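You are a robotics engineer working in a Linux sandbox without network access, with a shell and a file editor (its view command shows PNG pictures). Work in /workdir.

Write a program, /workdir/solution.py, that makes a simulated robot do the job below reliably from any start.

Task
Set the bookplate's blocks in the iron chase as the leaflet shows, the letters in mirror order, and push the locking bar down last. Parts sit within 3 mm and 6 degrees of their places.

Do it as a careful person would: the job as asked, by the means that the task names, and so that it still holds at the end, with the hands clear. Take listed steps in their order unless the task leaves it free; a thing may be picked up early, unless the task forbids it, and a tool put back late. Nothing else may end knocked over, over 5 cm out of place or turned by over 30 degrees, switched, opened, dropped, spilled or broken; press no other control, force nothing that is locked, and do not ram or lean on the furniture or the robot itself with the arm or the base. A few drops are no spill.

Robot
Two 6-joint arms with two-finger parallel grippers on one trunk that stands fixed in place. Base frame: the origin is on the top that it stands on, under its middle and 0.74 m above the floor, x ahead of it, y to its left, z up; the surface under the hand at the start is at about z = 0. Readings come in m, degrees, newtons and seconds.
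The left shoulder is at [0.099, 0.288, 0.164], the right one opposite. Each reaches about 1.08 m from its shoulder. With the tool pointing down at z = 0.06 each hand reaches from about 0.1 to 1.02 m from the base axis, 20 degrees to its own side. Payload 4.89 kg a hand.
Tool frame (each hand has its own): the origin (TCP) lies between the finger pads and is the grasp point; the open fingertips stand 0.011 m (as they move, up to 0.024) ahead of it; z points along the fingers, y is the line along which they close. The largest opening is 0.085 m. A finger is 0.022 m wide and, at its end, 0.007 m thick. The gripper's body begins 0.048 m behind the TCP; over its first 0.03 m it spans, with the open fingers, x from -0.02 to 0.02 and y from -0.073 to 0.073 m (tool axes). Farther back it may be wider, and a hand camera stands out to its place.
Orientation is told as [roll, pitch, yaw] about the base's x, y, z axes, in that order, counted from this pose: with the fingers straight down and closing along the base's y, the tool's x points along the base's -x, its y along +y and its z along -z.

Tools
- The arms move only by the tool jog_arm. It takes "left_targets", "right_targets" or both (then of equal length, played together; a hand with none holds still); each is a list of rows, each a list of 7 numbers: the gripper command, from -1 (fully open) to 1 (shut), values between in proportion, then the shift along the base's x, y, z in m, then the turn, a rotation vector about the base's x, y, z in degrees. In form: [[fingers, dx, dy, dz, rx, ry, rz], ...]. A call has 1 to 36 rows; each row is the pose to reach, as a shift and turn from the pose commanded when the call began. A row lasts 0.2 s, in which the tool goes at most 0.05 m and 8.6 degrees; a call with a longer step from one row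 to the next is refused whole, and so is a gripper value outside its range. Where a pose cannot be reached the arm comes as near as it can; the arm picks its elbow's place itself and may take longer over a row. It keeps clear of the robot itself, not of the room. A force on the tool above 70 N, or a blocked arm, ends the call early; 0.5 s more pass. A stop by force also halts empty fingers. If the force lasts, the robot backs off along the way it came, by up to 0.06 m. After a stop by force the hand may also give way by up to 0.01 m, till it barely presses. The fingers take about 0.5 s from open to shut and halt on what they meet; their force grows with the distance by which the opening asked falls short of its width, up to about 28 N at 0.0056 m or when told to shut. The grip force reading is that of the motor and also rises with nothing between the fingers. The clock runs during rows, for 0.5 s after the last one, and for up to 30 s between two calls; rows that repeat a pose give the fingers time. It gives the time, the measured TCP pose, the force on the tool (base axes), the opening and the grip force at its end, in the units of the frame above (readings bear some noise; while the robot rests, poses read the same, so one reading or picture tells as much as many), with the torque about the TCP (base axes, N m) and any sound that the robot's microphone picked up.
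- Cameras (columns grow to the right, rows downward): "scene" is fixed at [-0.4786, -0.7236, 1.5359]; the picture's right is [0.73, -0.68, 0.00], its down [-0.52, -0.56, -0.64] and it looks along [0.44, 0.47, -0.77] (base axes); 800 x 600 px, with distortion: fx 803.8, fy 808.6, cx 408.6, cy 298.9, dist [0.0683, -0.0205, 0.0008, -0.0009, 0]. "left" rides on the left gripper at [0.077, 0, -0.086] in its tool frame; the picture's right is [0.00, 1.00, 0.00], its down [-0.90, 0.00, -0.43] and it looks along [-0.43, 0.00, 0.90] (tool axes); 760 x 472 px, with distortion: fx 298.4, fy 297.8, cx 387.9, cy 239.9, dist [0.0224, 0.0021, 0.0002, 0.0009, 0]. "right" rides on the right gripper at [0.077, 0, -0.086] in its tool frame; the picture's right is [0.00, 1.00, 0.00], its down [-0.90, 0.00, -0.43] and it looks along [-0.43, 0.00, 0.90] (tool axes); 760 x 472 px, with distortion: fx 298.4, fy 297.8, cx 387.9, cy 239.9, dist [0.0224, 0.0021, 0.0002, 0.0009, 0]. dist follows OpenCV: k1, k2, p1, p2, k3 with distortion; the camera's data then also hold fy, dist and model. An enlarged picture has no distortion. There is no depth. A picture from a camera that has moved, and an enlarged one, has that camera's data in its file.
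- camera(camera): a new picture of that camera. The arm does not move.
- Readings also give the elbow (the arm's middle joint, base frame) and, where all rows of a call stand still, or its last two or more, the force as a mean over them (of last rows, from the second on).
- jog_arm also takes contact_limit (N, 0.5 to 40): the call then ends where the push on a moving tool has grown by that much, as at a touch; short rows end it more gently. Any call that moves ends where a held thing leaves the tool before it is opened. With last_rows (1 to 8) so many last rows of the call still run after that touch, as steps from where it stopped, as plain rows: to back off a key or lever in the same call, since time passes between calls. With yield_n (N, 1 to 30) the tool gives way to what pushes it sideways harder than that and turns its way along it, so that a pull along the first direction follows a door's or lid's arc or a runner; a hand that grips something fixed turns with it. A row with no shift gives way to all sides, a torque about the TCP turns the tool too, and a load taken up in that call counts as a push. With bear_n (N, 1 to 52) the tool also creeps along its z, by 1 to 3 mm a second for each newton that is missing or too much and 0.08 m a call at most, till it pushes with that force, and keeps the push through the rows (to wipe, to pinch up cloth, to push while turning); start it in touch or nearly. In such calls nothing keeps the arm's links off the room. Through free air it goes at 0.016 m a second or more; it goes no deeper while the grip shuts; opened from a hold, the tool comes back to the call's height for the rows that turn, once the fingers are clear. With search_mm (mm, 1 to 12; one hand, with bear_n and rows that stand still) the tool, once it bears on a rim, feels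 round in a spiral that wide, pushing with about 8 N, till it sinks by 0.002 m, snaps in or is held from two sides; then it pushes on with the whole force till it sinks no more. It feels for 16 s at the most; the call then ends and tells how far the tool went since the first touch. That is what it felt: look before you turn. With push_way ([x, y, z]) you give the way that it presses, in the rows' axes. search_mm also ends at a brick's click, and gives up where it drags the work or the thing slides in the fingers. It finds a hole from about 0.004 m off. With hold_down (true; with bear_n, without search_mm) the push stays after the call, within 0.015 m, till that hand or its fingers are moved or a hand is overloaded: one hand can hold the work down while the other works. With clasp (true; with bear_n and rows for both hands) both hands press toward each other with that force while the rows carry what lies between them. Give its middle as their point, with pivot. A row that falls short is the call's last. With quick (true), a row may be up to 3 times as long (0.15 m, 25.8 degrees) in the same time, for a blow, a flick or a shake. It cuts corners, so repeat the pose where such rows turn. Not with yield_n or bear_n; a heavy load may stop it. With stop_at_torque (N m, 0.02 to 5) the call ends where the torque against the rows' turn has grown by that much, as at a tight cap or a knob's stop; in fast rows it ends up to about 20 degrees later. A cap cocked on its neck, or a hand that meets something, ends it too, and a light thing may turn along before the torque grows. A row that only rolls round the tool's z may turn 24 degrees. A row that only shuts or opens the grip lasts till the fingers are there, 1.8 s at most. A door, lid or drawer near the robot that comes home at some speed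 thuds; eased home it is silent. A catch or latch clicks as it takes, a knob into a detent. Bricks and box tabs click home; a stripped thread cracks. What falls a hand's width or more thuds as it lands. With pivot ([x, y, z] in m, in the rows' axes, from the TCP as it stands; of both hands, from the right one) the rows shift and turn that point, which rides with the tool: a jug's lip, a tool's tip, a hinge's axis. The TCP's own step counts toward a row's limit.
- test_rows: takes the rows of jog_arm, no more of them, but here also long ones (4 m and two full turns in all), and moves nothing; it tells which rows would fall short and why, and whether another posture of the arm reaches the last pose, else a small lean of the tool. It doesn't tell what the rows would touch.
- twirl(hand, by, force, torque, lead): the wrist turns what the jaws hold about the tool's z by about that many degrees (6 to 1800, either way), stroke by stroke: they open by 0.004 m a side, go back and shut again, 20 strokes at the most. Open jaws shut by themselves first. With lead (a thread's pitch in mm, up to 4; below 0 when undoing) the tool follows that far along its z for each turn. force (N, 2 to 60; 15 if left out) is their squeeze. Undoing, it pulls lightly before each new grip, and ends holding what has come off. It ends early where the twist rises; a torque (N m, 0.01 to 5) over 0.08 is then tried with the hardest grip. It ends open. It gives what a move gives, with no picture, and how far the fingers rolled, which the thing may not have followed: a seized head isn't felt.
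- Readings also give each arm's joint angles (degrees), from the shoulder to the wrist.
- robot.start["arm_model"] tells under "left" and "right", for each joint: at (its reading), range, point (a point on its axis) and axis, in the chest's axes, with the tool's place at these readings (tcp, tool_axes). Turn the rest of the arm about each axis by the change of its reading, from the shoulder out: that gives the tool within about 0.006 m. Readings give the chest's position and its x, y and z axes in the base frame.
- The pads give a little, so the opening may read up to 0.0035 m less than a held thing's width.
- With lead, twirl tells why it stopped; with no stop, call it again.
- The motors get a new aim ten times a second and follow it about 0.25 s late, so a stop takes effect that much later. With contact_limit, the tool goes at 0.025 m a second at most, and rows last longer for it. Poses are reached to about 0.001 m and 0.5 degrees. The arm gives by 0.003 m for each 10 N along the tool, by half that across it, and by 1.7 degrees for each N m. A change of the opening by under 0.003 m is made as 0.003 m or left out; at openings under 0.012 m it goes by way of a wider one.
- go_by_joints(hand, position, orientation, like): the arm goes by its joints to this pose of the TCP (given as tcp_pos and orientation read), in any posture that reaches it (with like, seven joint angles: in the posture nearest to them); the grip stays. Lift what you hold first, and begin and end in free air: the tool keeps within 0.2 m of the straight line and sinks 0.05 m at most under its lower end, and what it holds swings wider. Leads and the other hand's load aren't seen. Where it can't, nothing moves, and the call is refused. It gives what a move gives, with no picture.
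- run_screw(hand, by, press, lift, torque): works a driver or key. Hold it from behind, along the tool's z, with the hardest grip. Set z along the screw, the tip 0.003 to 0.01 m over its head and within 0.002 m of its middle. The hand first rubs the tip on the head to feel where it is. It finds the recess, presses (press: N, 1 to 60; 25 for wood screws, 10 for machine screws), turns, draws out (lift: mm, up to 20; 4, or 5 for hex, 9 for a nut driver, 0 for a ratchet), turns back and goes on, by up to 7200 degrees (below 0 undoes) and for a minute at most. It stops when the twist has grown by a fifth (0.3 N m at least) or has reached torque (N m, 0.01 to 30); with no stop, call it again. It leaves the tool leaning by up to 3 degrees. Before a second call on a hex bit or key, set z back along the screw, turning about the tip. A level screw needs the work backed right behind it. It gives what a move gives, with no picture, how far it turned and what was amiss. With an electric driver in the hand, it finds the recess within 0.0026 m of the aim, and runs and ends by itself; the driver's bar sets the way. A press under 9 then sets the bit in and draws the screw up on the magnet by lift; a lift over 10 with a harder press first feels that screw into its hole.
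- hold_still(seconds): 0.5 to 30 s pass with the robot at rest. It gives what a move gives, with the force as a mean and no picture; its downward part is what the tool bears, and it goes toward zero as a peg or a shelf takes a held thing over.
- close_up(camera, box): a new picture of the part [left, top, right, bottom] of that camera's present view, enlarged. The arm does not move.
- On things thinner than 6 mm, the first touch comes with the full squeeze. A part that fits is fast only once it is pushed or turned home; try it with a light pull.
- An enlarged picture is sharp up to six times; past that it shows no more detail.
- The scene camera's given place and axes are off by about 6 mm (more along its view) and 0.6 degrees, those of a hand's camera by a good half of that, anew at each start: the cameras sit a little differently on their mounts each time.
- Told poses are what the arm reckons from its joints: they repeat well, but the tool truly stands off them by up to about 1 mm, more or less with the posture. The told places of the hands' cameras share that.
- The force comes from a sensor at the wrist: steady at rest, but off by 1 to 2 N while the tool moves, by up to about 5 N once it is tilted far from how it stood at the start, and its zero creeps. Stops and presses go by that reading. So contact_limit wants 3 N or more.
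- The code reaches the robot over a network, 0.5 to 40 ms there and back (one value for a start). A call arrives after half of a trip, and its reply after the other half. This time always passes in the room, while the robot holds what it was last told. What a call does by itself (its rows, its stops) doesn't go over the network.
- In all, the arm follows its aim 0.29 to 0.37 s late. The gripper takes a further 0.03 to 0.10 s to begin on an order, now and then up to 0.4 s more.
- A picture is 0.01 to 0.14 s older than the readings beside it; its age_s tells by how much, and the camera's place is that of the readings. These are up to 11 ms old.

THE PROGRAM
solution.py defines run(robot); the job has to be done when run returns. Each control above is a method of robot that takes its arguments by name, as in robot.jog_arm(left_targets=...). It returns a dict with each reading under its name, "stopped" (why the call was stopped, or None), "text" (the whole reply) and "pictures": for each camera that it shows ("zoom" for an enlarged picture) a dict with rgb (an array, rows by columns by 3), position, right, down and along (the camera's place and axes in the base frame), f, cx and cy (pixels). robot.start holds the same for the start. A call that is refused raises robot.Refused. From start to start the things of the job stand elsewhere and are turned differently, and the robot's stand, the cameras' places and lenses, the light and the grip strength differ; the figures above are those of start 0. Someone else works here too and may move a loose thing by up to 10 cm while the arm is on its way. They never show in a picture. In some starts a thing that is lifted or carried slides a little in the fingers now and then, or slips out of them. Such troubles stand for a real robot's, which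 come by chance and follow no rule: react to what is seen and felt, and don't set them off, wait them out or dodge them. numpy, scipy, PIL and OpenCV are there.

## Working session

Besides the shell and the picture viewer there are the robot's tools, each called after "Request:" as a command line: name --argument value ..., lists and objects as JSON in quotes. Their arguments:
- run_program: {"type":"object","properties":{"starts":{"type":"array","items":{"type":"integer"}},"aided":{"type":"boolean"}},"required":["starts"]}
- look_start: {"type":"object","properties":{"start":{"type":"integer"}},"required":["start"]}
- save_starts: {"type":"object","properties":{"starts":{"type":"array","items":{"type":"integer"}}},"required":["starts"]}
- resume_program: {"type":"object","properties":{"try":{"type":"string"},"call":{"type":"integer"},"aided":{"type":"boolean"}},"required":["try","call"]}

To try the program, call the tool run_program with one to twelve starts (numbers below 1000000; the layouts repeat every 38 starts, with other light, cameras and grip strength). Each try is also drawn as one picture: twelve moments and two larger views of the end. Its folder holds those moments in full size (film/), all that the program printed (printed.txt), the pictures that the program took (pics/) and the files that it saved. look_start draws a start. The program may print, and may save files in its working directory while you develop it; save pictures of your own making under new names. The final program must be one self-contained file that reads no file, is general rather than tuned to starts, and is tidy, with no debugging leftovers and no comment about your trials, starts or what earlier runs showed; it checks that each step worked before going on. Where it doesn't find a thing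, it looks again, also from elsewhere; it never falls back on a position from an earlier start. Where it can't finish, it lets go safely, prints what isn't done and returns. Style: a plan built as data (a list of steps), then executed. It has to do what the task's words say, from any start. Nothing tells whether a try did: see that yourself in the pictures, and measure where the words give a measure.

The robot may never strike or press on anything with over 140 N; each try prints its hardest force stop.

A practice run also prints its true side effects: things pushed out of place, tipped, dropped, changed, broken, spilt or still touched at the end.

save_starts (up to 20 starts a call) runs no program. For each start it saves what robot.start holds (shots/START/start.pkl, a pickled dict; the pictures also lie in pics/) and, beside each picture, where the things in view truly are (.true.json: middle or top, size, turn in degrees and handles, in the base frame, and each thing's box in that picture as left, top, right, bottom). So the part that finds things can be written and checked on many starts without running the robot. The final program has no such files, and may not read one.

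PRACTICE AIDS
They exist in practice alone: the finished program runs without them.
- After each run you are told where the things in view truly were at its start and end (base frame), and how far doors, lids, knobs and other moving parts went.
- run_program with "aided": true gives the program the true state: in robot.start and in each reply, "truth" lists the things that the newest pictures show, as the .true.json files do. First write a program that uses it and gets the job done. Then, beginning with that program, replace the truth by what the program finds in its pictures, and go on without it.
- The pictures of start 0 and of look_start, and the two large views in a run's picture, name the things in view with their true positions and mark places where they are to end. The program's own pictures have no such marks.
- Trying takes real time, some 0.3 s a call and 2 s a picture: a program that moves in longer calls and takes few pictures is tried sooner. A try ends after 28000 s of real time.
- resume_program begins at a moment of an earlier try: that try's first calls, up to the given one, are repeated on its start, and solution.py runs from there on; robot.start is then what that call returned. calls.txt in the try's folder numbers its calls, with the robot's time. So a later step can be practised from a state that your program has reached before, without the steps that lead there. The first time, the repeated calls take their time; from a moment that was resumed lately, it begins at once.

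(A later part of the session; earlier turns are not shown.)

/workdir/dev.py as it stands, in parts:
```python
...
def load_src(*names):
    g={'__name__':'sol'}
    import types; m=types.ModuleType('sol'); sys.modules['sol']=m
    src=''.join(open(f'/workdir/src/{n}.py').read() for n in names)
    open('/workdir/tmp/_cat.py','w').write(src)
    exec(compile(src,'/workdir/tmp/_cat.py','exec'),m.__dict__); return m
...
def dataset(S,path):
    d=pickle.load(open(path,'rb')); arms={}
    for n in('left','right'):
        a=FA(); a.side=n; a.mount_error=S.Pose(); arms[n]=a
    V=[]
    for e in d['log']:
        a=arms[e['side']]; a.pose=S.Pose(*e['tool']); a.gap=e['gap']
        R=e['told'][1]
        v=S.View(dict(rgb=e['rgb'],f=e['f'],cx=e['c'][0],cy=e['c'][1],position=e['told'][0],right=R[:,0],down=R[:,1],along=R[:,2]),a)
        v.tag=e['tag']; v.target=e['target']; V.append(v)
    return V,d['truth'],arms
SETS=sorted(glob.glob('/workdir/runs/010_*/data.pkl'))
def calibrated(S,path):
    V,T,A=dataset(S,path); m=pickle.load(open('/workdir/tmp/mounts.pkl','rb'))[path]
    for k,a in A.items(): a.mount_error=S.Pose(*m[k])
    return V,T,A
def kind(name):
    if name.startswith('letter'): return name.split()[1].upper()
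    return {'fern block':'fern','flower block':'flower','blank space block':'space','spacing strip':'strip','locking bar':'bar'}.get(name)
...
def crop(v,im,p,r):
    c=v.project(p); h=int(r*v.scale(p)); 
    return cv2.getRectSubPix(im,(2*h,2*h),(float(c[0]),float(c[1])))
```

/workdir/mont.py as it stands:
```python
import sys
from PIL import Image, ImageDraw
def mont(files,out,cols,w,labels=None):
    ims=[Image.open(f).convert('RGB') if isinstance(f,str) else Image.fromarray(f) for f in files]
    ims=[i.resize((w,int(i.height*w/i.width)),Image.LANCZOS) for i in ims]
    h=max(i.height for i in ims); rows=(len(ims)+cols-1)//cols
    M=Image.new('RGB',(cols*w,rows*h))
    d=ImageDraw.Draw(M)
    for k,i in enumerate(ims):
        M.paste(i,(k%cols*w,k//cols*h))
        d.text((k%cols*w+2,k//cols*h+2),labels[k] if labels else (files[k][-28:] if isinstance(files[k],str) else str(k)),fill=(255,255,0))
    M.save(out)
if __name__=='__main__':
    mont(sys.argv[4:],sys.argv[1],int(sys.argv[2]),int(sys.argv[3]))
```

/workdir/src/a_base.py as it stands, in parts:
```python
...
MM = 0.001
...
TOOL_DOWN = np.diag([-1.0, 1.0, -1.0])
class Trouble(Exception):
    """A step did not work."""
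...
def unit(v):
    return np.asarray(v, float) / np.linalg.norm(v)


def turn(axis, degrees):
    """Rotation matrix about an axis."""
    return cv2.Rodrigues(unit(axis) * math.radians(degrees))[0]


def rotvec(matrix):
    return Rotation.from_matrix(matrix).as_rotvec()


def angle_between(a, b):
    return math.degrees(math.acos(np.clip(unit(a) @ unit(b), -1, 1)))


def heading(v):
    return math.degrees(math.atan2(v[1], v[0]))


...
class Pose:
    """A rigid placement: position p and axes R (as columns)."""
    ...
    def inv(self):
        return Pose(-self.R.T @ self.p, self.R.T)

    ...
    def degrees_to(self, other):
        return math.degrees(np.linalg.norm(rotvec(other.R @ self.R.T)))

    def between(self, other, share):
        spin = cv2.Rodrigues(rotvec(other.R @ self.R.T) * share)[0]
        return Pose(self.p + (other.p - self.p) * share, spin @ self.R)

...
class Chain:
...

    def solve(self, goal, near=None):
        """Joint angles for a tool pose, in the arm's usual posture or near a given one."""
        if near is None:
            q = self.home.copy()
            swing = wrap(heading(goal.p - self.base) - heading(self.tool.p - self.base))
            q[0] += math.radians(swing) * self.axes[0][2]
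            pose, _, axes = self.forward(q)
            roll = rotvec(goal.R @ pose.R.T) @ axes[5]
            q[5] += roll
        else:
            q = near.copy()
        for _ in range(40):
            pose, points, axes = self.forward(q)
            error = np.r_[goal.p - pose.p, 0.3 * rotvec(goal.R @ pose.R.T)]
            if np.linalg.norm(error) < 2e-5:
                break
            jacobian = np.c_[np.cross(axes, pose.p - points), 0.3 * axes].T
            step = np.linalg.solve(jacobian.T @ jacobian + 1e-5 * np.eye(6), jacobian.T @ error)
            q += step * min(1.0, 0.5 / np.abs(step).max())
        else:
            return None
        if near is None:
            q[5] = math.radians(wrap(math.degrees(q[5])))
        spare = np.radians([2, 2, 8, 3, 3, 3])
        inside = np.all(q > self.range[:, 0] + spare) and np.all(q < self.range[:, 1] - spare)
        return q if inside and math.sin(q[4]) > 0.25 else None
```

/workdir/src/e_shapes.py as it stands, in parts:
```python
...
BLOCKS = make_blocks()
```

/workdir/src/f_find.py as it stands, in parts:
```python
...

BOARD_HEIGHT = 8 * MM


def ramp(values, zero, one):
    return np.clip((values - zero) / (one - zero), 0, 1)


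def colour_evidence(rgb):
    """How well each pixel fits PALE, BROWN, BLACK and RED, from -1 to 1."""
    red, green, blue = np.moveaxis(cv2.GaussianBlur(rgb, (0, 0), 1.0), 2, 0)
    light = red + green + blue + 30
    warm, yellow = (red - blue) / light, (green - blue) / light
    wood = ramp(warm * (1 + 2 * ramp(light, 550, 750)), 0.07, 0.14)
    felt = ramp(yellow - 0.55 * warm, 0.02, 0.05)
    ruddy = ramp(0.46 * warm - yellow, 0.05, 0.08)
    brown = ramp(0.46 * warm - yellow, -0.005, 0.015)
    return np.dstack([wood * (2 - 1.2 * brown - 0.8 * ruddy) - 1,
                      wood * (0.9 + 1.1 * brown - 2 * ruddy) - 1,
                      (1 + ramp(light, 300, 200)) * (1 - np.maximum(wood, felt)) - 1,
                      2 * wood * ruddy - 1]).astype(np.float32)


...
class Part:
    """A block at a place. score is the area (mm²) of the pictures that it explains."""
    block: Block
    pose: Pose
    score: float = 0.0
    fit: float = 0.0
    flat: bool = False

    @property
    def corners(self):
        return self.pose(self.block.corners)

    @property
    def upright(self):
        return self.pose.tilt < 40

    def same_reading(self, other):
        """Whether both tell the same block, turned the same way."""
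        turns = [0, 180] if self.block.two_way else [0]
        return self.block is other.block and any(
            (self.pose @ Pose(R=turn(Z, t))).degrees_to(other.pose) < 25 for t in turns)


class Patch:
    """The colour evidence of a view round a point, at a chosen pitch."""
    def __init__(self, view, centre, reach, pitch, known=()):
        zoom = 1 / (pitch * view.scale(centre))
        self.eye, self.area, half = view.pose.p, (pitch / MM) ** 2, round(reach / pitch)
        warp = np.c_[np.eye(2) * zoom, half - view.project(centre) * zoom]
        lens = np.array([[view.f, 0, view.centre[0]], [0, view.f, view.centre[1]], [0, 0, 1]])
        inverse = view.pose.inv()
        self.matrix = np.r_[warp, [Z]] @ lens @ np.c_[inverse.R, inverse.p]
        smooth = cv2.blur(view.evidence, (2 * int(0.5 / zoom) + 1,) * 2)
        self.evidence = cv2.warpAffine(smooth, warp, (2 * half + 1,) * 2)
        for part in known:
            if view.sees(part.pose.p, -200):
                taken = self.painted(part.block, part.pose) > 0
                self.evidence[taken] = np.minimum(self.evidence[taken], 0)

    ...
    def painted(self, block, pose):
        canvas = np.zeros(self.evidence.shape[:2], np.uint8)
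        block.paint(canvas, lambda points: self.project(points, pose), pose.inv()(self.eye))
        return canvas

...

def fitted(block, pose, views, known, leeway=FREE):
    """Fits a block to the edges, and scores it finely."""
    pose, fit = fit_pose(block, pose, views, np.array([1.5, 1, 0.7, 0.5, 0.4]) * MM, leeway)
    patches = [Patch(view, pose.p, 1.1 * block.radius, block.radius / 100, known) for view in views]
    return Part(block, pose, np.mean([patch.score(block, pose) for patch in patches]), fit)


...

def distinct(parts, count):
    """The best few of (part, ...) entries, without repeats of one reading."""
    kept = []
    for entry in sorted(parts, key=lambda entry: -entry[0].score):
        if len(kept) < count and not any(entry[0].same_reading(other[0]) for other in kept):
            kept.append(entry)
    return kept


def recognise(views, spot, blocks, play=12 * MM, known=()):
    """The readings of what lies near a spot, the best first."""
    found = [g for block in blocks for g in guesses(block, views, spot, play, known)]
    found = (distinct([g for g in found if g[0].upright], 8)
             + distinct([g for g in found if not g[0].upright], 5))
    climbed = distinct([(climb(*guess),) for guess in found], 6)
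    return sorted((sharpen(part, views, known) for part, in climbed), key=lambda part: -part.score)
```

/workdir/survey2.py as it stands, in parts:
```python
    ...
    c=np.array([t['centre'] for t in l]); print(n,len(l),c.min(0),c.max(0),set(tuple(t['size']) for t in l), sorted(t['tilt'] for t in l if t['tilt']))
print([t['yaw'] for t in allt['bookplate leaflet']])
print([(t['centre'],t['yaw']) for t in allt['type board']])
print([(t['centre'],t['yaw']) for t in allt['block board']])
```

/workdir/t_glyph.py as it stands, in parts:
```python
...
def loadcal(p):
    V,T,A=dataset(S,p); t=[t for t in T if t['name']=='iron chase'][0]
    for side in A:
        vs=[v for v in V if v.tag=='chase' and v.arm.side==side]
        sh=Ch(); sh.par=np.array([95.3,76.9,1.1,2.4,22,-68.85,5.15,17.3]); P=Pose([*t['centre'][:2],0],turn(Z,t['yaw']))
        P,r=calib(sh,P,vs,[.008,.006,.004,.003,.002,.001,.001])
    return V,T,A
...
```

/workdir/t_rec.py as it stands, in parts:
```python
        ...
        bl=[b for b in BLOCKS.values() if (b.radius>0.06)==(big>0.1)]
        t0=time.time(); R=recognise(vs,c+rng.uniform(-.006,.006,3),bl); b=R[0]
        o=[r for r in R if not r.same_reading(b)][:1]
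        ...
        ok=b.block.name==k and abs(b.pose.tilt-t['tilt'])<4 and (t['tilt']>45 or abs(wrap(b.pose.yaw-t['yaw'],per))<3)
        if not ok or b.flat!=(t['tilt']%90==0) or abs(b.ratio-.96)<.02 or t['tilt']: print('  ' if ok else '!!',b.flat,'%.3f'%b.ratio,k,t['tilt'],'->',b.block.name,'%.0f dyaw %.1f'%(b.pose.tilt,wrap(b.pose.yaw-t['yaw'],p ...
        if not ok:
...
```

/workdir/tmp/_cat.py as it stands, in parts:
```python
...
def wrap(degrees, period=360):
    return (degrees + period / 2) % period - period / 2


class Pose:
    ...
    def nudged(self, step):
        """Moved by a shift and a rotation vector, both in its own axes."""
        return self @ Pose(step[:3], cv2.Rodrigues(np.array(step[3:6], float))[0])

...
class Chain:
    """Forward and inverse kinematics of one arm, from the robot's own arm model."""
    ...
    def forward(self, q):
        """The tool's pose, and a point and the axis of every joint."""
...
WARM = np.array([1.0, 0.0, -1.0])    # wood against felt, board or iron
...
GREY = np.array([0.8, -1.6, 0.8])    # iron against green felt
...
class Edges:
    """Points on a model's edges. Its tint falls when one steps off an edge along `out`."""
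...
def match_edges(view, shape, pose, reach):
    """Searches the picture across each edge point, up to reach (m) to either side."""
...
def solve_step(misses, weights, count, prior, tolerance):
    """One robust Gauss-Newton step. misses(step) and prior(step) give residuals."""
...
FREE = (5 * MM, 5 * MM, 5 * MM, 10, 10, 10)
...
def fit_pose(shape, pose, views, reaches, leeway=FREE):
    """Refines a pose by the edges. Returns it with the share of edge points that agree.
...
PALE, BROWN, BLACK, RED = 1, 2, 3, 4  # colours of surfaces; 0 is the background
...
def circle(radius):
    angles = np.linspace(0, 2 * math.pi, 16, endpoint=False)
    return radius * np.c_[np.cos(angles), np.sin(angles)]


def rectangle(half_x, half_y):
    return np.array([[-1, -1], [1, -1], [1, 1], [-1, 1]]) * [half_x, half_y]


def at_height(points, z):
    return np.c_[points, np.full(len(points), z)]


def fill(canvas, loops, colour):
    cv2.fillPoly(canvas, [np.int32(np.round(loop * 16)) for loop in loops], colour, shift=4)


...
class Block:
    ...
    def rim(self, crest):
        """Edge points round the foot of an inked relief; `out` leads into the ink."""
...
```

View /workdir/tmp/m.png

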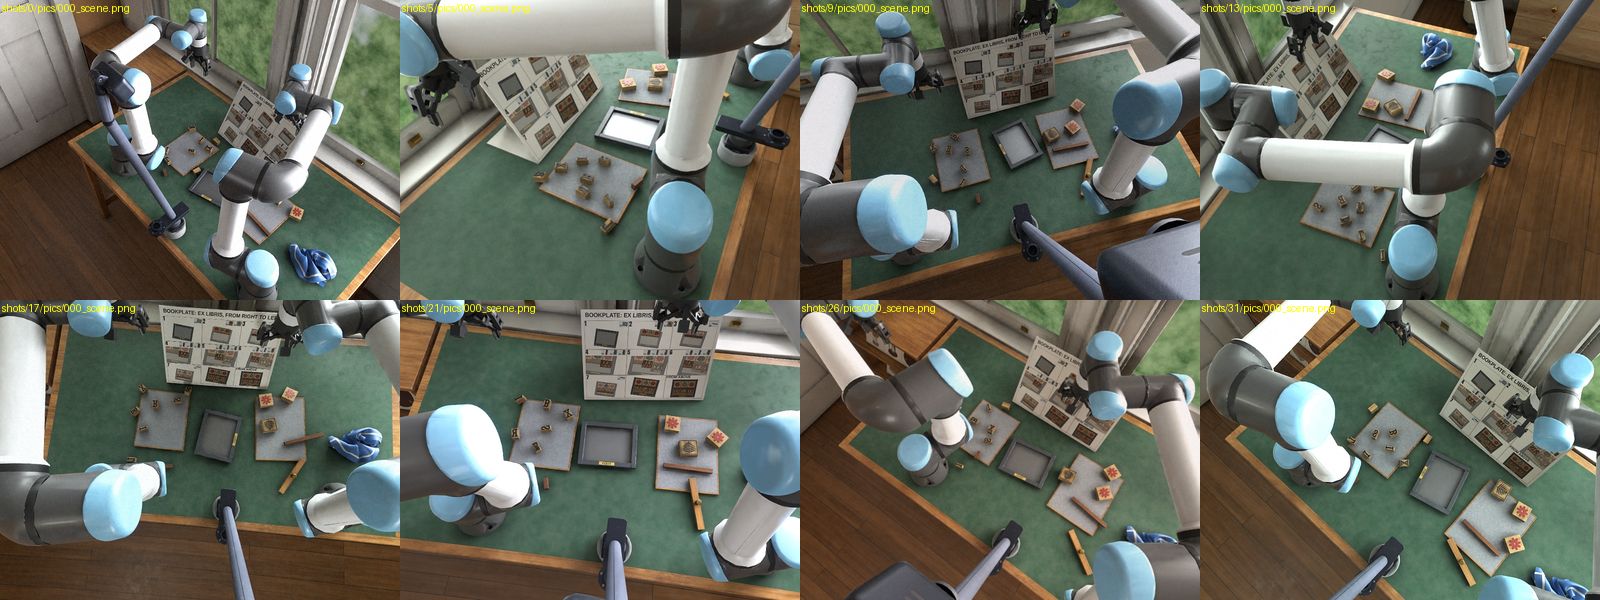

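```bash
cd /workdir
python3 - <<'E'
from dev import *
S=load_src('a_base','b_arm'); np.set_printoptions(precision=3,suppress=True)
st=pickle.load(open('shots/0/start.pkl','rb'))
for side in('left','right'):
    c=S.Chain(st,side); P,pts,ax=c.forward(c.home); print(side,P.p,st[side+'_elbow']); print(np.c_[pts,ax,np.degrees(c.range),np.degrees(c.home)])
ims=[]
for s,box in((5,(0,80,240,320)),(21,(440,0,680,160)),(26,(440,100,680,340)),(31,(560,100,800,340)),(9,(100,40,340,280))):
    ims.append(np.array(Image.open(f'shots/{s}/pics/000_scene.png').convert('RGB').crop(box)))
mont(ims,'tmp/m.png',5,320)
E
sed -n 1,12p runs/011_start1/calls.txt | cut -c1-200; grep -h -o "stopped[^.]*\." runs/009_start20/printed.txt | head -3; head -c 1500 runs/009_start20/printed.txt
```

```text
left [0.538 0.421 0.31 ] [0.031, 0.4041, 0.588]
[[   0.06     0.42     0.164    0.       0.      -1.    -170.     170.
   -16.44 ]
 [   0.099    0.288    0.164   -0.283    0.959    0.     -95.     112.
    -4.36 ]
 [   0.031    0.404    0.588   -0.283    0.959    0.       2.     164.
    99.61 ]
 [   0.405    0.515    0.552    0.283   -0.959    0.     -66.     273.
    95.32 ]
 [   0.441    0.393    0.552    0.959    0.283    0.001 -170.     170.
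    89.94 ]
 [   0.537    0.421    0.452   -0.002    0.001    1.    -175.     175.
   -16.41 ]]
right [ 0.549 -0.116  0.319] [0.1229, -0.3919, 0.583]
[[   0.06    -0.42     0.164    0.       0.       1.    -170.     170.
    18.4  ]
 [   0.016   -0.289    0.164   -0.316    0.949    0.     -95.     112.
     9.26 ]
 [   0.123   -0.392    0.584   -0.316    0.949    0.       2.     164.
    84.09 ]
 [   0.494   -0.268    0.561    0.316   -0.949    0.     -66.     273.
    93.32 ]
 [   0.454   -0.148    0.561   -0.949   -0.316    0.    -170.     170.
    89.98 ]
 [   0.549   -0.116    0.461   -0.       0.      -1.    -175.     175.
    18.42 ]]
1 1.0 s jog_arm
2 3.2 s jog_arm
3 4.4 s jog_arm
4 6.8 s jog_arm
5 10.1 s jog_arm
6 10.1 s close_up
7 13.3 s jog_arm
8 13.3 s close_up
9 16.5 s jog_arm
10 16.5 s close_up
11 19.7 s jog_arm
12 19.8 s close_up
settle [-0.44466831 -0.30463351  0.33439124] [-0.34466831 -0.20463351  0.43439124]
settle [-0.00463351  0.25533169  0.63439124] [-0.00463351  0.05533169  0.53439124]
Traceback (most recent call last):
  File "solution.py", line 317, in run
    if goto(a, a.looking(c, eye, heading(out))): shot(a, t['name'], c, 0.19 if max(t['size']) > 0.1 else 0.10)
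                                                                                   ~^^^^^^^^
KeyError: 'size'
```

View /workdir/tmp/m.png

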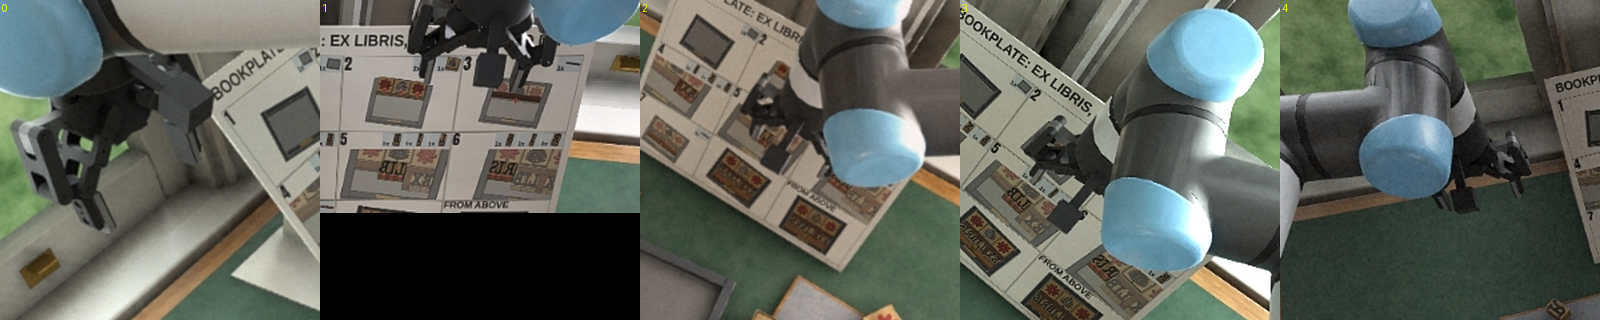

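```bash
cd /workdir && cat > src/b_arm.py <<'E'


# ----------------------------------------------------------------------------------------------
# Arms and their cameras
# ----------------------------------------------------------------------------------------------

FULL_OPENING = 85 * MM
PAD_HALF_WIDTH = 11 * MM
CAMERA = Pose([0.077, 0, -0.086], np.array([[0, 1, 0], unit([-0.903, 0, -0.43]),
                                            unit([-0.43, 0, 0.903])]).T)
SIGHT = unit([-0.14, 0, 0.99])  # a line of sight, in tool axes, that passes clear of the fingers
CAMERA_BALLS = np.array([[80, 0, -94, 30], [52, 0, -115, 22]]) * MM


def tip_lead(gap):
    """How far the fingertips stand ahead of the TCP at an opening."""
    return np.interp(gap / MM, [0, 17, 34, 38, 55, 85], [23.9, 24.3, 23.2, 22.9, 20.2, 10.9]) * MM


def gripper_balls(gap):
    """The gripper as balls (x, y, z, radius) in the tool's frame."""
    inner, tip = gap / MM / 2, tip_lead(gap) / MM
    finger = [(x, inner + y, tip - z, 0.3)
              for x in (-11, -5.5, 0, 5.5, 11) for y in (0.5, 7) for z in (0, 9, 20)]
    finger += [(x, inner + 3.5, tip - z, 4.5) for x in (-7, 0, 7) for z in range(4, 36, 7)]
    finger += [(0, inner + 14, tip - 42, 14), (0, inner + 17, tip - 58, 15),
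               (0, 40, -76, 22), (0, 12, -70, 22)]
    body = [(0, 0, -100, 40), (0, 0, -130, 42)]
    return np.r_[finger, np.array(finger) * [1, -1, 1, 1], body] * MM


def carried(pose, balls):
    return np.c_[pose(balls[:, :3]), balls[:, 3]]


def screened(eye, points, balls):
    """Whether any of the balls lies between the eye and each point."""
    rays, centres = np.reshape(points, (-1, 3)) - eye, balls[:, :3] - eye
    lengths = np.linalg.norm(rays, axis=1, keepdims=True)
    ahead = rays / lengths @ centres.T
    nearest = np.clip(ahead, 0, lengths)
    apart = np.sum(centres ** 2, axis=1) - 2 * nearest * ahead + nearest ** 2
    return np.any(apart < balls[:, 3] ** 2, axis=1).reshape(np.shape(points)[:-1])


class View:
    """An undistorted picture with the place of the hand camera that took it."""

    def __init__(self, picture, arm, screens):
        self.rgb = np.asarray(picture["rgb"], np.float32)
        self.f = picture["f"]
        self.centre = np.array([picture["cx"], picture["cy"]], float)
        axes = np.array([picture["right"], picture["down"], picture["along"]]).T
        self.told = Pose(picture["position"], Rotation.from_matrix(axes).as_matrix())
        self.arm, self.screens = arm, screens

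    @property
    def pose(self):
        return self.told @ self.arm.mount_error

    @functools.cached_property
    def evidence(self):
        return colour_evidence(self.rgb)

    def project(self, points):
        local = self.pose.inv()(points)
        return local[..., :2] / np.maximum(local[..., 2:], 1e-3) * self.f + self.centre

    def scale(self, point):
        """Pixels a metre at a point."""
        return self.f / max(0.02, self.pose.inv()(point)[2])

    def frames(self, points, border=0):
        at = self.project(points)
        size = np.array(self.rgb.shape[1::-1])
        return np.all((at > border) & (at < size - 1 - border), axis=-1)

    def sees(self, points, border=0):
        """Whether points lie in the picture and aren't hidden by the robot."""
        seen = self.frames(points, border)
        seen[seen] = ~screened(self.pose.p, points[seen], self.screens)
        return seen


class Arm:
    """One arm: its readings, its moves and its camera."""

    def __init__(self, robot, side):
        self.robot, self.side = robot, side
        self.sign = 1 if side == "left" else -1
        self.chain = Chain(robot.start, side)
        self.lens = robot.start["pictures"][side]
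        self.mount_error = Pose()
        self.fingers = -1.0
        self.read(robot.start)

    def read(self, reply):
        axes = Rotation.from_euler("xyz", reply[self.side + "_orientation"], degrees=True)
        self.pose = Pose(reply[self.side + "_tcp_pos"], axes.as_matrix() @ TOOL_DOWN)
        self.q = np.radians(reply[self.side + "_joint angles"])[Chain.JOINTS]
        self.gap = reply[self.side + "_finger_gap"]
        self.force = np.array(reply[self.side + "_wrist_force"])

    def rows(self, poses):
        """Rows for a list of poses; the turn runs on smoothly beyond half a turn."""
        rows, last = [], np.zeros(3)
        for pose in poses:
            spin = np.degrees(rotvec(pose.R @ self.pose.R.T))
            if spin.any():
                spin = min((spin + k * 360 * unit(spin) for k in (-1, 0, 1)),
                           key=lambda s: np.linalg.norm(s - last))
            last = spin
            rows.append([float(v) for v in (self.fingers, *(pose.p - self.pose.p), *spin)])
        return {self.side + "_targets": rows}

    def play(self, poses, **options):
        """Runs through the poses, one a row. Returns why the move was stopped, or None."""
        while poses:
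            poses = self.line(self.pose, poses[0])[:-1] + poses
            count = 1
            while count < min(35, len(poses)) and self.pose.degrees_to(poses[count]) < 170:
                count += 1
            reply = self.robot.jog_arm(**self.rows(poses[:count] + [poses[count - 1]]), **options)
            self.read(reply)
            if reply["stopped"]:
                return reply["stopped"]
            if np.linalg.norm(self.pose.p - poses[count - 1].p) > 6 * MM and "bear_n" not in options:
                return "the arm fell short"
            poses = poses[count:]
        return None

    def can_follow(self, poses):
        """Asks the robot whether every pose along a way is in reach."""
        picks = np.unique(np.round(np.linspace(0, len(poses) - 1, 36)).astype(int))
        try:
            text = self.robot.test_rows(**self.rows([poses[k] for k in picks]))["text"]
        except self.robot.Refused:
            return False
        return "fall short" not in text

    def move(self, goal, step=0.04):
        """Goes in a straight line."""
        stopped = self.play(self.line(self.pose, goal, step))
        if stopped:
            raise Trouble(stopped)

    def feel(self, goal, step=0.5 * MM, limit=3):
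        """Goes in a straight line until it touches something. Returns whether it did."""
        return bool(self.play(self.line(self.pose, goal, step), contact_limit=limit))

    def open_to(self, gap):
        self.fingers = float(np.clip(1 - 2 * gap / FULL_OPENING, -1, 1))
        self.play([self.pose] * 2)

    @staticmethod
    def line(start, goal, step=0.04):
        """Poses along a straight line."""
        count = max(1, math.ceil(max(np.linalg.norm(goal.p - start.p) / max(step, 1e-6),
                                     start.degrees_to(goal) / 8.3)))
        return [start.between(goal, k / count) for k in range(1, count + 1)]

    def sweep(self, start, q_start, goal, q_goal):
        """Poses and joint angles along a line in the joints, at evenly changing height."""
        count = 1
        while True:
            shares = np.linspace(0, 1, count + 1)
            angles = [q_start + s * (q_goal - q_start) for s in shares]
            poses = [self.chain.forward(q)[0] for q in angles]
            off_start, off_goal = start.p - poses[0].p, goal.p - poses[-1].p
            for s, pose in zip(shares, poses):
                pose.p += off_start * (1 - s) + off_goal * s
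                pose.p[2] = start.p[2] * (1 - s) + goal.p[2] * s
            poses[0], poses[-1] = start, goal
            longest = max(max(np.linalg.norm(a.p - b.p) / 0.039, a.degrees_to(b) / 8)
                          for a, b in zip(poses, poses[1:]))
            if longest <= 1:
                return poses[1:], angles[1:]
            count = max(count + 1, int(count * longest))

    @staticmethod
    def looking(target, eye, yaw):
        """The tool pose that puts the camera at eye, with the target in clear sight."""
        axes = turn(Z, yaw) @ TOOL_DOWN
        axes = turning(axes @ SIGHT, np.asarray(target) - eye) @ axes
        return Pose(eye - axes @ CAMERA.p, axes)

    def picture(self, target, span, screens):
        """An enlarged picture about a point, at least span high there."""
        local = (self.pose @ CAMERA).inv()(target)
        height, width = self.lens["rgb"].shape[:2]
        f = self.lens["f"]
        middle = local[:2] / local[2] * f + [self.lens["cx"], self.lens["cy"]]
        stretch = np.linalg.norm(local) / local[2]
        half = np.clip(span / 2 * f / local[2] * stretch, height / 12, height / 2)
        half = np.array([half * width / height, half])
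        middle = np.clip(middle, half, [width, height] - half)
        box = [int(round(v)) for v in (*(middle - half), *(middle + half))]
        reply = self.robot.close_up(camera=self.side, box=box)
        return View(reply["pictures"]["zoom"], self,
                    np.r_[screens, carried(self.pose, gripper_balls(self.gap))])
E
python3 - <<'E'
p='/workdir/src/a_base.py'; s=open(p).read()
s=s.replace('''def heading(v):''','''def turning(a, b):
    """The shortest rotation that takes direction a to direction b."""
    axis = np.cross(a, b)
    return turn(axis if np.linalg.norm(axis) > 1e-9 else np.cross(a, [1, 0, 0.1]), angle_between(a, b))


def compass(degrees):
    return np.array([math.cos(math.radians(degrees)), math.sin(math.radians(degrees)), 0])


def heading(v):''')
s=s.replace('''    def solve(self, goal, near=None):''','''    def balls(self, q):
        """The links as balls (x, y, z, radius): those at the base, and those that reach out."""
        tool, (hub, shoulder, elbow, wrist, bend, flange), _ = self.forward(q)
        knuckle = flange - 0.1 * tool.R[:, 2]

        def link(a, b, radius, count):
            return np.c_[np.linspace(a, b, count), np.full(count, radius)]

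        return (np.r_[link(self.base + 0.01 * Z, hub + 0.02 * Z, 0.066, 6), link(hub, shoulder, 0.063, 4),
                      link(shoulder, elbow + shoulder - hub, 0.056, 9)],
                np.r_[link(elbow, wrist, 0.05, 7), link(wrist, bend, 0.055, 3),
                      link(bend, knuckle, 0.055, 3), link(knuckle, flange, 0.046, 3)])

    def solve(self, goal, near=None):''')
open(p,'w').write(s)
p='/workdir/src/f_find.py'; s=open(p).read()
s=s.replace("view.sees(part.pose.p, -200)","view.frames(part.pose.p, -300)")
s=s.replace('''    red, green, blue = np.moveaxis(cv2.GaussianBlur(rgb, (0, 0), 1.0), 2, 0)
    light = red + green + blue + 30
    warm, yellow = (red - blue) / light, (green - blue) / light
    wood = ramp(warm * (1 + 2 * ramp(light, 550, 750)), 0.07, 0.14)
    felt = ramp(yellow - 0.55 * warm, 0.02, 0.05)
''','''    light, warm, yellow, wood, felt = tones(rgb)
''')
s=s.replace('''def colour_evidence(rgb):''','''def tones(rgb):
    """Brightness, two hues, and how much like wood and like felt each pixel looks."""
    red, green, blue = np.moveaxis(cv2.GaussianBlur(rgb, (0, 0), 1.0), 2, 0)
    light = red + green + blue + 30
    warm, yellow = (red - blue) / light, (green - blue) / light
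    wood = ramp(warm * (1 + 2 * ramp(light, 550, 750)), 0.07, 0.14)
    return light, warm, yellow, wood, ramp(yellow - 0.55 * warm, 0.02, 0.05)


def colour_evidence(rgb):''')
a=s.index('def fitted('); b=s.index('def distinct(')
s=s[:a]+'''def fitted(block, pose, views, known=(), leeway=FREE):
    """Fits a block to the edges, and scores it finely."""
    pose, fit = fit_pose(block, pose, views, np.array([1.5, 1, 0.7, 0.5, 0.4]) * MM, leeway)
    patches = [Patch(view, pose.p, 1.1 * block.radius, block.radius / 100, known) for view in views]
    score = sum(patch.score(block, pose) for patch in patches)
    area = sum(np.count_nonzero(patch.painted(block, pose)) * patch.area for patch in patches)
    sunk = max(0.0, -pose(block.corners)[:, 2].min() - 2 * MM)
    return Part(block, pose, score / len(views) * (1 + 0.25 * fit) * (1 - 20 * sunk), fit, score / area)


def levelled(part, grounds):
    """The nearest pose in which the part lies flat, at one of the heights of the ground."""
    axis = np.abs(part.pose.R[2]).argmax()
    up, half = part.pose.R[:, axis] * np.sign(part.pose.R[2, axis]), part.block.half[axis]
    top = part.pose.p + up * half
    ground = min(grounds, key=lambda height: abs(top[2] - 2 * half - height))
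    return Pose([*top[:2], ground + half], turning(up, Z) @ part.pose.R)


def sharpen(part, views, known, grounds):
    """The part fitted to the edges: flat, unless a tilt explains the pictures clearly better."""
    free = fitted(part.block, part.pose, views, known)
    pose = levelled(free, grounds)
    vertical = np.abs(pose.R[2]) > 0.5
    leeway = np.r_[np.where(vertical, 0.3 * MM, 10 * MM), np.where(vertical, 10, 0.01)]
    flat = fitted(part.block, pose, views, known, leeway)
    flat.flat = True
    return flat if flat.score > free.score * (0.88 if part.block.colour == BROWN else 0.95) else free


'''+s[b:]
s=s.replace("    fit: float = 0.0\n","    fit: float = 0.0    # the share of its edges that was found\n    likeness: float = 0.0  # how well its colours agree, up to 1\n")
s=s.replace("play=12 * MM, known=()):","play, known, grounds):").replace("sharpen(part, views, known) for","sharpen(part, views, known, grounds) for")
s=s.replace("BOARD_HEIGHT = 8 * MM\n\n\n","")
open(p,'w').write(s)
p='/workdir/dev.py'; s=open(p).read()
s=s.replace("along=R[:,2]),a)","along=R[:,2]),a,S.carried(a.pose,S.gripper_balls(a.gap)))")
open(p,'w').write(s)
p='/workdir/t_rec.py'; s=open(p).read()
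s=s.replace("bl); b=R[0]","bl,0.012,(),(0,0.008)); b=R[0]").replace("abs(b.ratio-.96)<.02 or t['tilt']","b.likeness<.55").replace("'%.3f'%b.ratio","'like %.2f'%b.likeness").replace("r.score,r.fit)","r.score,r.likeness)")
open(p,'w').write(s)
E
export OMP_NUM_THREADS=1 OPENBLAS_NUM_THREADS=1; (python3 t_rec.py tmp/m.png 0 1 2 3 > tmp/o1 &  python3 t_rec.py tmp/m2.png 4 5 6 7 > tmp/o2; wait); cat tmp/o1 tmp/o2
```

```text
/workdir/runs/010_start10/data.pkl
/workdir/runs/010_start14/data.pkl
   False like 0.50 fern 13 -> fern 14 dyaw -0.3 sc 1969 fit 0.52 low 0.8 | fern 180 1467 fit 0.39 1.7s
/workdir/runs/010_start23/data.pkl
   True like 0.51 space 0 -> space 0 dyaw 1.0 sc 370 fit 0.64 low 0.2 | space 90 288 fit 0.60 1.5s
/workdir/runs/010_start3/data.pkl
   True like 0.52 space 0 -> space 0 dyaw 0.1 sc 402 fit 0.50 low 0.1 | space 90 226 fit 0.44 1.3s
/workdir/runs/010_start33/data.pkl
!! False like 0.93 E 90 -> L 95 dyaw 178.5 sc 1022 fit 0.61 low 1.5 | L 94 1018 fit 0.94 1.4s
/workdir/runs/010_start34/data.pkl
/workdir/runs/010_start37/data.pkl
   True like 0.44 space 0 -> space 0 dyaw -0.2 sc 328 fit 0.55 low -0.0 | space 90 228 fit 0.45 1.4s
   False like 0.90 B 90 -> B 93 dyaw 178.8 sc 1049 fit 0.73 low 0.6 | L 96 1020 fit 0.91 1.5s
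   False like 0.52 fern 13 -> fern 13 dyaw -0.6 sc 2022 fit 0.46 low 1.6 | fern 177 1421 fit 0.36 1.6s
/workdir/runs/010_start6/data.pkl
   True like 0.54 space 0 -> space 0 dyaw 1.4 sc 422 fit 0.57 low -0.1 | space 90 271 fit 0.31 1.4s
   False like 0.93 B 90 -> B 93 dyaw 0.1 sc 1154 fit 0.79 low -0.3 | E 94 1082 fit 0.93 1.5s
```

```bash
cd /workdir && cat > src/g_room.py <<'E'


# ----------------------------------------------------------------------------------------------
# The table and what stands on it
# ----------------------------------------------------------------------------------------------

@dataclass
class Solid:
    """A box that the hand has to keep clear of."""
    pose: Pose
    half: np.ndarray

    @staticmethod
    def spanning(pose, *ranges):
        ranges = np.array(ranges, float)
        return Solid(pose @ Pose(ranges.mean(axis=1)), (ranges[:, 1] - ranges[:, 0]) / 2)

    @property
    def corners(self):
        return self.pose(self.half * [[i, j, k] for i in (-1, 1) for j in (-1, 1) for k in (-1, 1)])

    def distance(self, points):
        beyond = np.abs(self.pose.inv()(points)) - self.half
        return np.linalg.norm(np.maximum(beyond, 0), axis=-1) + np.minimum(beyond.max(axis=-1), 0)

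    def covers(self, points):
        return np.all(np.abs(self.pose.inv()(points))[..., :2] < self.half[:2], axis=-1)


def solids_of(part):
    x, y, z = part.block.half
    solids = [Solid(part.pose, part.block.half)]
    for crest in part.block.crests:
        points = np.concatenate(crest.loops)
        solids.append(Solid.spanning(part.pose, *zip(points.min(axis=0), points.max(axis=0)),
                                     (z + crest.low, z + crest.high)))
    return solids


class Chase:
    """The iron chase. Its x runs to the right and its y to the head, with the label at the foot."""

    OUTER = np.array([95.0, 76.6]) * MM
    INNER = np.array([79.0, 60.5]) * MM
    FLOOR, RIM = 6 * MM, 17 * MM
    CHAMFER = np.array([1.1, 2.4]) * MM
    LABEL = at_height(rectangle(22, 5.15) + [0, -68.65], 17.3) * MM
    spacing = 4 * MM

    @classmethod
    def edges(cls, eye):
        """The label's outline, and the outer rims that stand out against the felt."""
        edges = Edges.between(cls.LABEL, np.roll(cls.LABEL, -1, axis=0), [-Y, X, Y, -X], WARM,
                              cls.spacing, 1 * MM)
        for out in (X, -X, Y, -Y):
            half = np.abs(out[:2]) @ cls.OUTER
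            if eye @ out < half - 2 * MM:
                away, up = max([(half - cls.CHAMFER[0], cls.RIM), (half, cls.RIM - cls.CHAMFER[1])],
                               key=lambda rim: (rim[0] - eye @ out) / (eye[2] - rim[1]))
                middle, along = out * away + Z * up, np.cross(Z, out) * 0.073
                edges += Edges.between(middle - along, middle + along, out, GREY, cls.spacing)
        return edges

    @classmethod
    def solids(cls, pose):
        """The floor, then the four walls."""
        (x, y), (i, j), up = cls.OUTER, cls.INNER, (-0.02, cls.RIM)
        return [Solid.spanning(pose, *ranges) for ranges in (
            ((-x, x), (-y, y), (-0.02, cls.FLOOR)), ((-x, -i), (-y, y), up), ((i, x), (-y, y), up),
            ((-x, x), (-y, -j), up), ((-x, x), (j, y), up))]


def calibrate(arm, chase, views):
    """Finds the chase and the error of the camera's mount together. Returns the chase's pose."""
    for reach in np.array([8, 6, 4, 3, 2, 1, 1]) * MM:
        matches = [m for m in (match_edges(view, Chase, chase, reach) for view in views) if m]
        before = arm.mount_error

        def misses(step):
            arm.mount_error, moved = before.nudged(step[6:]), chase.nudged(step[:6])
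            return np.concatenate([m.misses(moved) for m in matches])

        def prior(step):
            moved, error = chase.nudged(step[:6]), before.nudged(step[6:])
            return np.r_[moved.p[2] / 0.0005, moved.R[2, :2] / 0.001, error.p / 0.005,
                         rotvec(error.R) / 0.01]

        step = solve_step(misses, np.concatenate([m.weights for m in matches]), 12, prior,
                          max(1.0, 0.6 * reach * views[0].scale(chase.p)))
        arm.mount_error, chase = before.nudged(step[6:]), chase.nudged(step[:6])
    return chase


class Chart:
    """The table from above, laid together from wide views."""

    PITCH = 2.5 * MM
    LOW = np.array([-0.02, -0.62])
    CELLS = np.stack(np.meshgrid(np.arange(280), np.arange(496)), -1) * PITCH + LOW
    FELT, IRON, WOOD, CLOTH = range(4)

    def __init__(self, views):
        self.views = views

    def laid(self, view, height):
        """Felt, iron, wood and cloth in one view, from 0 to 1, and the cells that it shows."""
        _, warm, _, wood, felt = tones(view.rgb)
        cloth = ramp(warm, -0.09, -0.14)
        layers = np.dstack([felt, 1 - np.max([felt, wood, cloth], axis=0), wood, cloth])
        points = np.dstack([self.CELLS, np.full(self.CELLS.shape[:2], height)])
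        seen = view.sees(points, 1)
        laid = cv2.remap(cv2.blur(np.float32(layers), (3, 3)), np.float32(view.project(points)), None,
                         cv2.INTER_LINEAR)
        return laid * seen[..., None], seen

    @functools.lru_cache
    def merged(self, height):
        """The mean of the views, from -1 to 1; 0 where nothing was seen."""
        laid, seen = map(sum, zip(*(self.laid(view, height) for view in self.views)))
        return np.float32((2 * laid - seen[..., None]) / np.maximum(seen, 1)[..., None])

    def cells(self, points):
        return (np.asarray(points)[..., :2] - self.LOW) / self.PITCH

    def locate(self, areas, yaws, height, allowed):
        """The best place for a pattern of (layer, weight, outline) areas, and how well it fits."""
        layers = self.merged(height)
        half = int(max(np.linalg.norm(outline, axis=1).max() for *_, outline in areas) / self.PITCH) + 1
        layers = cv2.copyMakeBorder(layers, half, half, half, half, cv2.BORDER_CONSTANT)
        best = (-1.0, None)
        for yaw in yaws:
            pattern = np.zeros((4, 2 * half + 1, 2 * half + 1), np.float32)
            for layer, weight, outline in areas:
                fill(pattern[layer], [outline @ turn(Z, yaw)[:2, :2].T / self.PITCH + half], weight)
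            scores = sum(cv2.matchTemplate(layers[:, :, k], pattern[k], cv2.TM_CCORR)
                         for k in {layer for layer, *_ in areas}) / np.abs(pattern).sum()
            cell = np.unravel_index(np.where(allowed, scores, -1).argmax(), allowed.shape)
            if scores[cell] > best[0]:
                best = (scores[cell], Pose([*self.CELLS[cell], 0], turn(Z, yaw)))
        return best

    def chase(self):
        areas = [(self.FELT, 1.5, rectangle(*Chase.OUTER + 8 * MM)), (self.FELT, -1, rectangle(*Chase.OUTER)),
                 (self.FELT, 0, rectangle(*Chase.INNER)), (self.IRON, 1, rectangle(*Chase.OUTER)),
                 (self.IRON, 0, rectangle(*Chase.INNER)), (self.IRON, 0, Chase.LABEL[:, :2]),
                 (self.WOOD, 8, Chase.LABEL[:, :2])]
        anywhere = np.ones(self.CELLS.shape[:2], bool)
        yaw = self.locate(areas, range(0, 360, 6), Chase.RIM, anywhere)[1].yaw
        return self.locate(areas, yaw + np.arange(-4, 5), Chase.RIM, anywhere)

    def board(self, half, allowed):
        areas = [(self.FELT, 2, rectangle(*half + 8 * MM)), (self.FELT, -1, rectangle(*half)),
                 (self.WOOD, 3, rectangle(*half)), (self.WOOD, 0, rectangle(*half - 4 * MM)),
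                 (self.FELT, -0.2, rectangle(*half - 15 * MM))]
        score, pose = self.locate(areas, np.arange(-12, 12.1, 1.5), BOARD_HEIGHT, allowed)
        return score, Solid.spanning(pose, (-half[0], half[0]), (-half[1], half[1]), (-0.02, BOARD_HEIGHT))

    def leaflet(self):
        """The sloping front of the leaflet, which stands at the far side of the work."""
        areas = [(self.FELT, 1, rectangle(0.02, 0.25)), (self.FELT, -1, rectangle(0.01, 0.21) + [0.01, 0])]
        score, pose = self.locate(areas, np.arange(-20, 20.1, 2), 0.0, self.CELLS[..., 0] > 0.38)
        slope = pose @ Pose(R=turn(Y, -63))
        return score, Solid.spanning(slope, (-0.1, 0.3), (-0.215, 0.215), (-0.2, 0))

    def cloths(self):
        mask = np.uint8(self.merged(0.025)[:, :, self.CLOTH] > 0)
        mask = cv2.morphologyEx(mask, cv2.MORPH_CLOSE, disc(7))
        solids = []
        for outline in cv2.findContours(mask, cv2.RETR_EXTERNAL, cv2.CHAIN_APPROX_SIMPLE)[0]:
            if cv2.contourArea(outline) * self.PITCH ** 2 > 0.003:
                middle, size, yaw = cv2.minAreaRect(outline)
                pose = Pose([*np.array(middle) * self.PITCH + self.LOW, 0], turn(Z, yaw))
                solids.append(Solid(pose, np.r_[np.array(size) * self.PITCH / 2, 0.06]))
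        return solids

    def blobs(self, explained):
        """Middle and radius of each patch of wood that none of the solids explains."""
        height, wood = 0.016, np.zeros(self.CELLS.shape[:2], np.uint8)
        for view in self.views:
            mask, eye = np.uint8(self.laid(view, height)[0][:, :, self.WOOD] > 0.4), view.pose.p
            for solid in explained:
                rays = solid.corners - eye
                shade = self.cells(eye + rays * (height - eye[2]) / np.minimum(rays[:, 2:], -0.05))
                hull = np.int32(np.round(cv2.convexHull(np.float32(shade))))
                cv2.fillPoly(mask, [hull], 0)
                cv2.polylines(mask, [hull], True, 0, 2)
            mask = cv2.morphologyEx(mask, cv2.MORPH_CLOSE, disc(2))
            wood |= cv2.morphologyEx(mask, cv2.MORPH_OPEN, np.ones((3, 3), np.uint8))
        blobs = []
        for outline in cv2.findContours(wood, cv2.RETR_EXTERNAL, cv2.CHAIN_APPROX_NONE)[0]:
            middle, radius = cv2.minEnclosingCircle(outline)
            area = cv2.contourArea(outline) * self.PITCH ** 2
            if area > 120 * MM ** 2 and radius * self.PITCH < 0.13:
                blobs.append((np.r_[np.array(middle) * self.PITCH + self.LOW, height], radius * self.PITCH, area))
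        return sorted(blobs, key=lambda blob: -blob[2])


def disc(radius):
    return cv2.getStructuringElement(cv2.MORPH_ELLIPSE, (2 * radius + 1,) * 2)


BOARD_HEIGHT = 8 * MM
BOARDS = {1: np.array([0.12, 0.10]), -1: np.array([0.13, 0.10])}  # half sizes, left and right
E
cat > t_chart.py <<'E'
from dev import *
import time
cv2.setNumThreads(1)
S=load_src('a_base','b_arm','d_fit','e_shapes','f_find','g_room'); globals().update({k:v for k,v in vars(S).items() if not k.startswith('__')})
np.set_printoptions(precision=1,suppress=True,linewidth=160)
ims=[]
for p in SETS:
    V,T,A=calibrated(S,p); t0=time.time()
    C=Chart([v for v in V if v.tag=='survey']); tt={t['name']:t for t in T}
    sc,ch=C.chase(); t=tt['iron chase']; out=['chase %.2f'%sc,(ch.p-t['centre'])[:2]/MM,round(wrap(ch.yaw-t['yaw']))]
    sc,lf=C.leaflet(); t=tt['bookplate leaflet']; fr=np.array(t['centre'])-compass(t['yaw']+90)*0.0965
    o=lf.pose([-0.1,0,0.1]); out+=['leaf %.2f'%sc,(o-fr)[:2]/MM]
    B=[]
    for s,n in((1,'type board'),(-1,'block board')):
        sc,b=C.board(BOARDS[s],(C.CELLS[...,1]*s>0.1)&(C.CELLS[...,0]<0.42)); B.append(b)
        out+=['b %.2f'%sc]+([(b.pose.p-tt[n]['centre'])[:2]/MM,round(wrap(b.pose.yaw-tt[n]['yaw']-90))] if n in tt else [])
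    cl=C.cloths(); lab=Solid.spanning(ch,(-.025,.025),(-.076,-.061),(.016,.018))
    bl=C.blobs([lf,lab]+cl)
    P=[t for t in T if kind(t['name'])]
    miss=[(kind(t['name']),round(min(np.linalg.norm(b[0][:2]-t['centre'][:2]) for b in bl)/MM)) for t in P]
    print(*out,len(bl),[m for m in miss if m[1]>6],'%.1fs'%(time.time()-t0))
    print('    ',[(round(b[1]/MM),round(b[2]/MM**2),min((round(np.linalg.norm(b[0][:2]-t['centre'][:2])/MM),kind(t['name'])) for t in P)[1] if min(np.linalg.norm(b[0][:2]-t['centre'][:2]) for t in P)<.02 else '??') for b in bl])
    m=C.merged(0.016); im=np.uint8((np.dstack([m[...,2],m[...,0],m[...,3]])+1)*100).copy()
    for b in bl: cv2.circle(im,tuple(np.int32(C.cells(b[0]))),int(b[1]/C.PITCH),(255,255,255))
    for s in B+cl+Chase.solids(ch)[:1]: cv2.polylines(im,[cv2.convexHull(np.int32(C.cells(s.corners)))],True,(255,255,0))
    ims.append(im)
mont(ims[:6],'tmp/m.png',6,280)
E
OMP_NUM_THREADS=1 python3 t_chart.py
```

```text
chase 0.76 [-1.  -0.5] 1 leaf 0.87 [ 3.  -1.7] b 0.73 [ 0.  -2.5] 0 b 0.83 [-0.  0.] 0 16 [('X', 15), ('B', 46), ('S', 41), ('fern', 47), ('flower', 79), ('flower', 21), ('bar', 129)] 1.6s
     [(104, 4528, '??'), (98, 2541, '??'), (80, 2403, 'strip'), (38, 1397, 'X'), (19, 753, 'R'), (19, 731, 'I'), (20, 706, 'L'), (18, 503, 'I'), (20, 500, 'space'), (49, 488, '??'), (16, 438, 'E'), (19, 394, '??'), (39, 388, '??'), (34, 375, '??'), (23, 247, '??'), (13, 147, '??')]
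chase 0.82 [1.5 1. ] 1 leaf 0.89 [ 1.9 -1.4] b 0.78 [-1.  -0.5] 0 b 0.76 [0. 0.] 0 8 [('X', 8), ('space', 80), ('L', 99), ('I', 148), ('B', 118), ('I', 52), ('fern', 168), ('flower', 22), ('flower', 67), ('bar', 126)] 1.6s
     [(82, 5634, '??'), (80, 2388, 'strip'), (30, 1300, 'X'), (22, 950, 'R'), (21, 788, 'E'), (22, 778, 'S'), (50, 703, '??'), (13, 125, '??')]
chase 0.79 [ 1. -0.] 0 leaf 0.89 [ 2.5 -1.1] b 0.72 [-0. -0.] 0 b 0.69 [0.5 1. ] -1 16 [('I', 13), ('flower', 8), ('bar', 10)] 1.4s
     [(40, 3141, 'flower'), (72, 3103, 'bar'), (39, 3050, 'flower'), (39, 3034, 'fern'), (78, 1956, 'strip'), (25, 1216, 'I'), (21, 916, 'R'), (22, 891, 'X'), (21, 747, 'L'), (19, 653, 'B'), (19, 650, 'I'), (23, 519, 'S'), (17, 513, 'E'), (17, 397, 'space'), (19, 216, '??'), (15, 150, '??')]
chase 0.77 [ 1. -2.] 1 leaf 0.88 [1.4 0.6] b 0.72 [ 0.  -2.5] 0 b 0.69 [-0.5  0.5] 0 16 [('X', 9), ('L', 11), ('S', 7), ('bar', 22)] 1.4s
     [(88, 3772, '??'), (39, 2988, 'flower'), (37, 2841, 'flower'), (40, 2750, 'fern'), (79, 1934, 'strip'), (25, 1081, 'R'), (24, 906, 'L'), (28, 788, 'X'), (20, 747, 'E'), (21, 697, 'S'), (56, 563, '??'), (18, 553, 'I'), (22, 503, 'I'), (18, 406, 'space'), (14, 175, 'B'), (14, 138, '??')]
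chase 0.79 [-1.5 -2. ] 1 leaf 0.94 [ 0.8 -1.7] b 0.74 [ 0.  -2.5] 0 b 0.83 [-0.  0.] 0 16 [('E', 29), ('X', 19), ('I', 45), ('S', 22), ('strip', 7), ('bar', 41)] 1.5s
     [(119, 4650, '??'), (39, 3138, 'flower'), (39, 3100, 'fern'), (40, 2641, 'flower'), (48, 2584, '??'), (85, 2178, 'strip'), (51, 1344, 'X'), (24, 881, 'B'), (19, 828, 'L'), (19, 809, 'R'), (20, 603, 'space'), (44, 556, '??'), (20, 488, 'I'), (47, 488, '??'), (20, 219, '??'), (18, 206, '??')]
chase 0.78 [-3.   0.5] -1 leaf 0.87 [1.  1.3] b 0.80 [-1. -1.] 0 b 0.79 [-0.  0.] 0 15 [('X', 47), ('L', 22), ('I', 14), ('B', 12), ('R', 73), ('I', 23), ('S', 40), ('flower', 8)] 1.5s
     [(79, 4047, 'bar'), (38, 3225, 'fern'), (38, 3088, 'flower'), (44, 3056, 'flower'), (66, 2659, '??'), (79, 2256, 'strip'), (39, 1453, '??'), (34, 1175, 'I'), (34, 1063, 'B'), (38, 988, '??'), (20, 722, 'E'), (19, 669, 'space'), (40, 606, '??'), (29, 350, '??'), (24, 281, '??')]
chase 0.73 [0. 1.] 0 leaf 0.87 [ 2.9 -0.4] b 0.80 [0. 0.] 0 b 0.76 [-0.  0.] 0 16 [('B', 10), ('S', 7), ('flower', 91), ('flower', 13), ('bar', 24)] 1.4s
     [(83, 4219, '??'), (48, 3519, 'flower'), (79, 2288, 'strip'), (38, 1950, 'fern'), (83, 1400, '??'), (28, 1078, 'B'), (24, 906, 'X'), (19, 797, 'R'), (22, 728, 'L'), (24, 603, 'S'), (18, 600, 'I'), (21, 584, 'I'), (54, 538, '??'), (18, 519, 'E'), (17, 400, 'space'), (20, 200, '??')]
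chase 0.80 [0.5 2. ] 0 leaf 0.90 [ 1.5 -0.7] b 0.72 [0. 0.] 0 b 0.79 [-0.5  1.5] 0 14 [('space', 26), ('L', 56), ('I', 63), ('B', 13), ('R', 30), ('I', 30), ('fern', 24), ('flower', 40), ('flower', 41)] 1.5s
     [(75, 6609, '??'), (79, 3953, 'bar'), (61, 3894, '??'), (79, 2059, 'strip'), (68, 2053, '??'), (75, 1841, '??'), (41, 1291, 'X'), (25, 863, 'B'), (20, 709, 'E'), (20, 581, 'S'), (26, 263, '??'), (20, 219, '??'), (14, 153, '??'), (15, 150, '??')]
```

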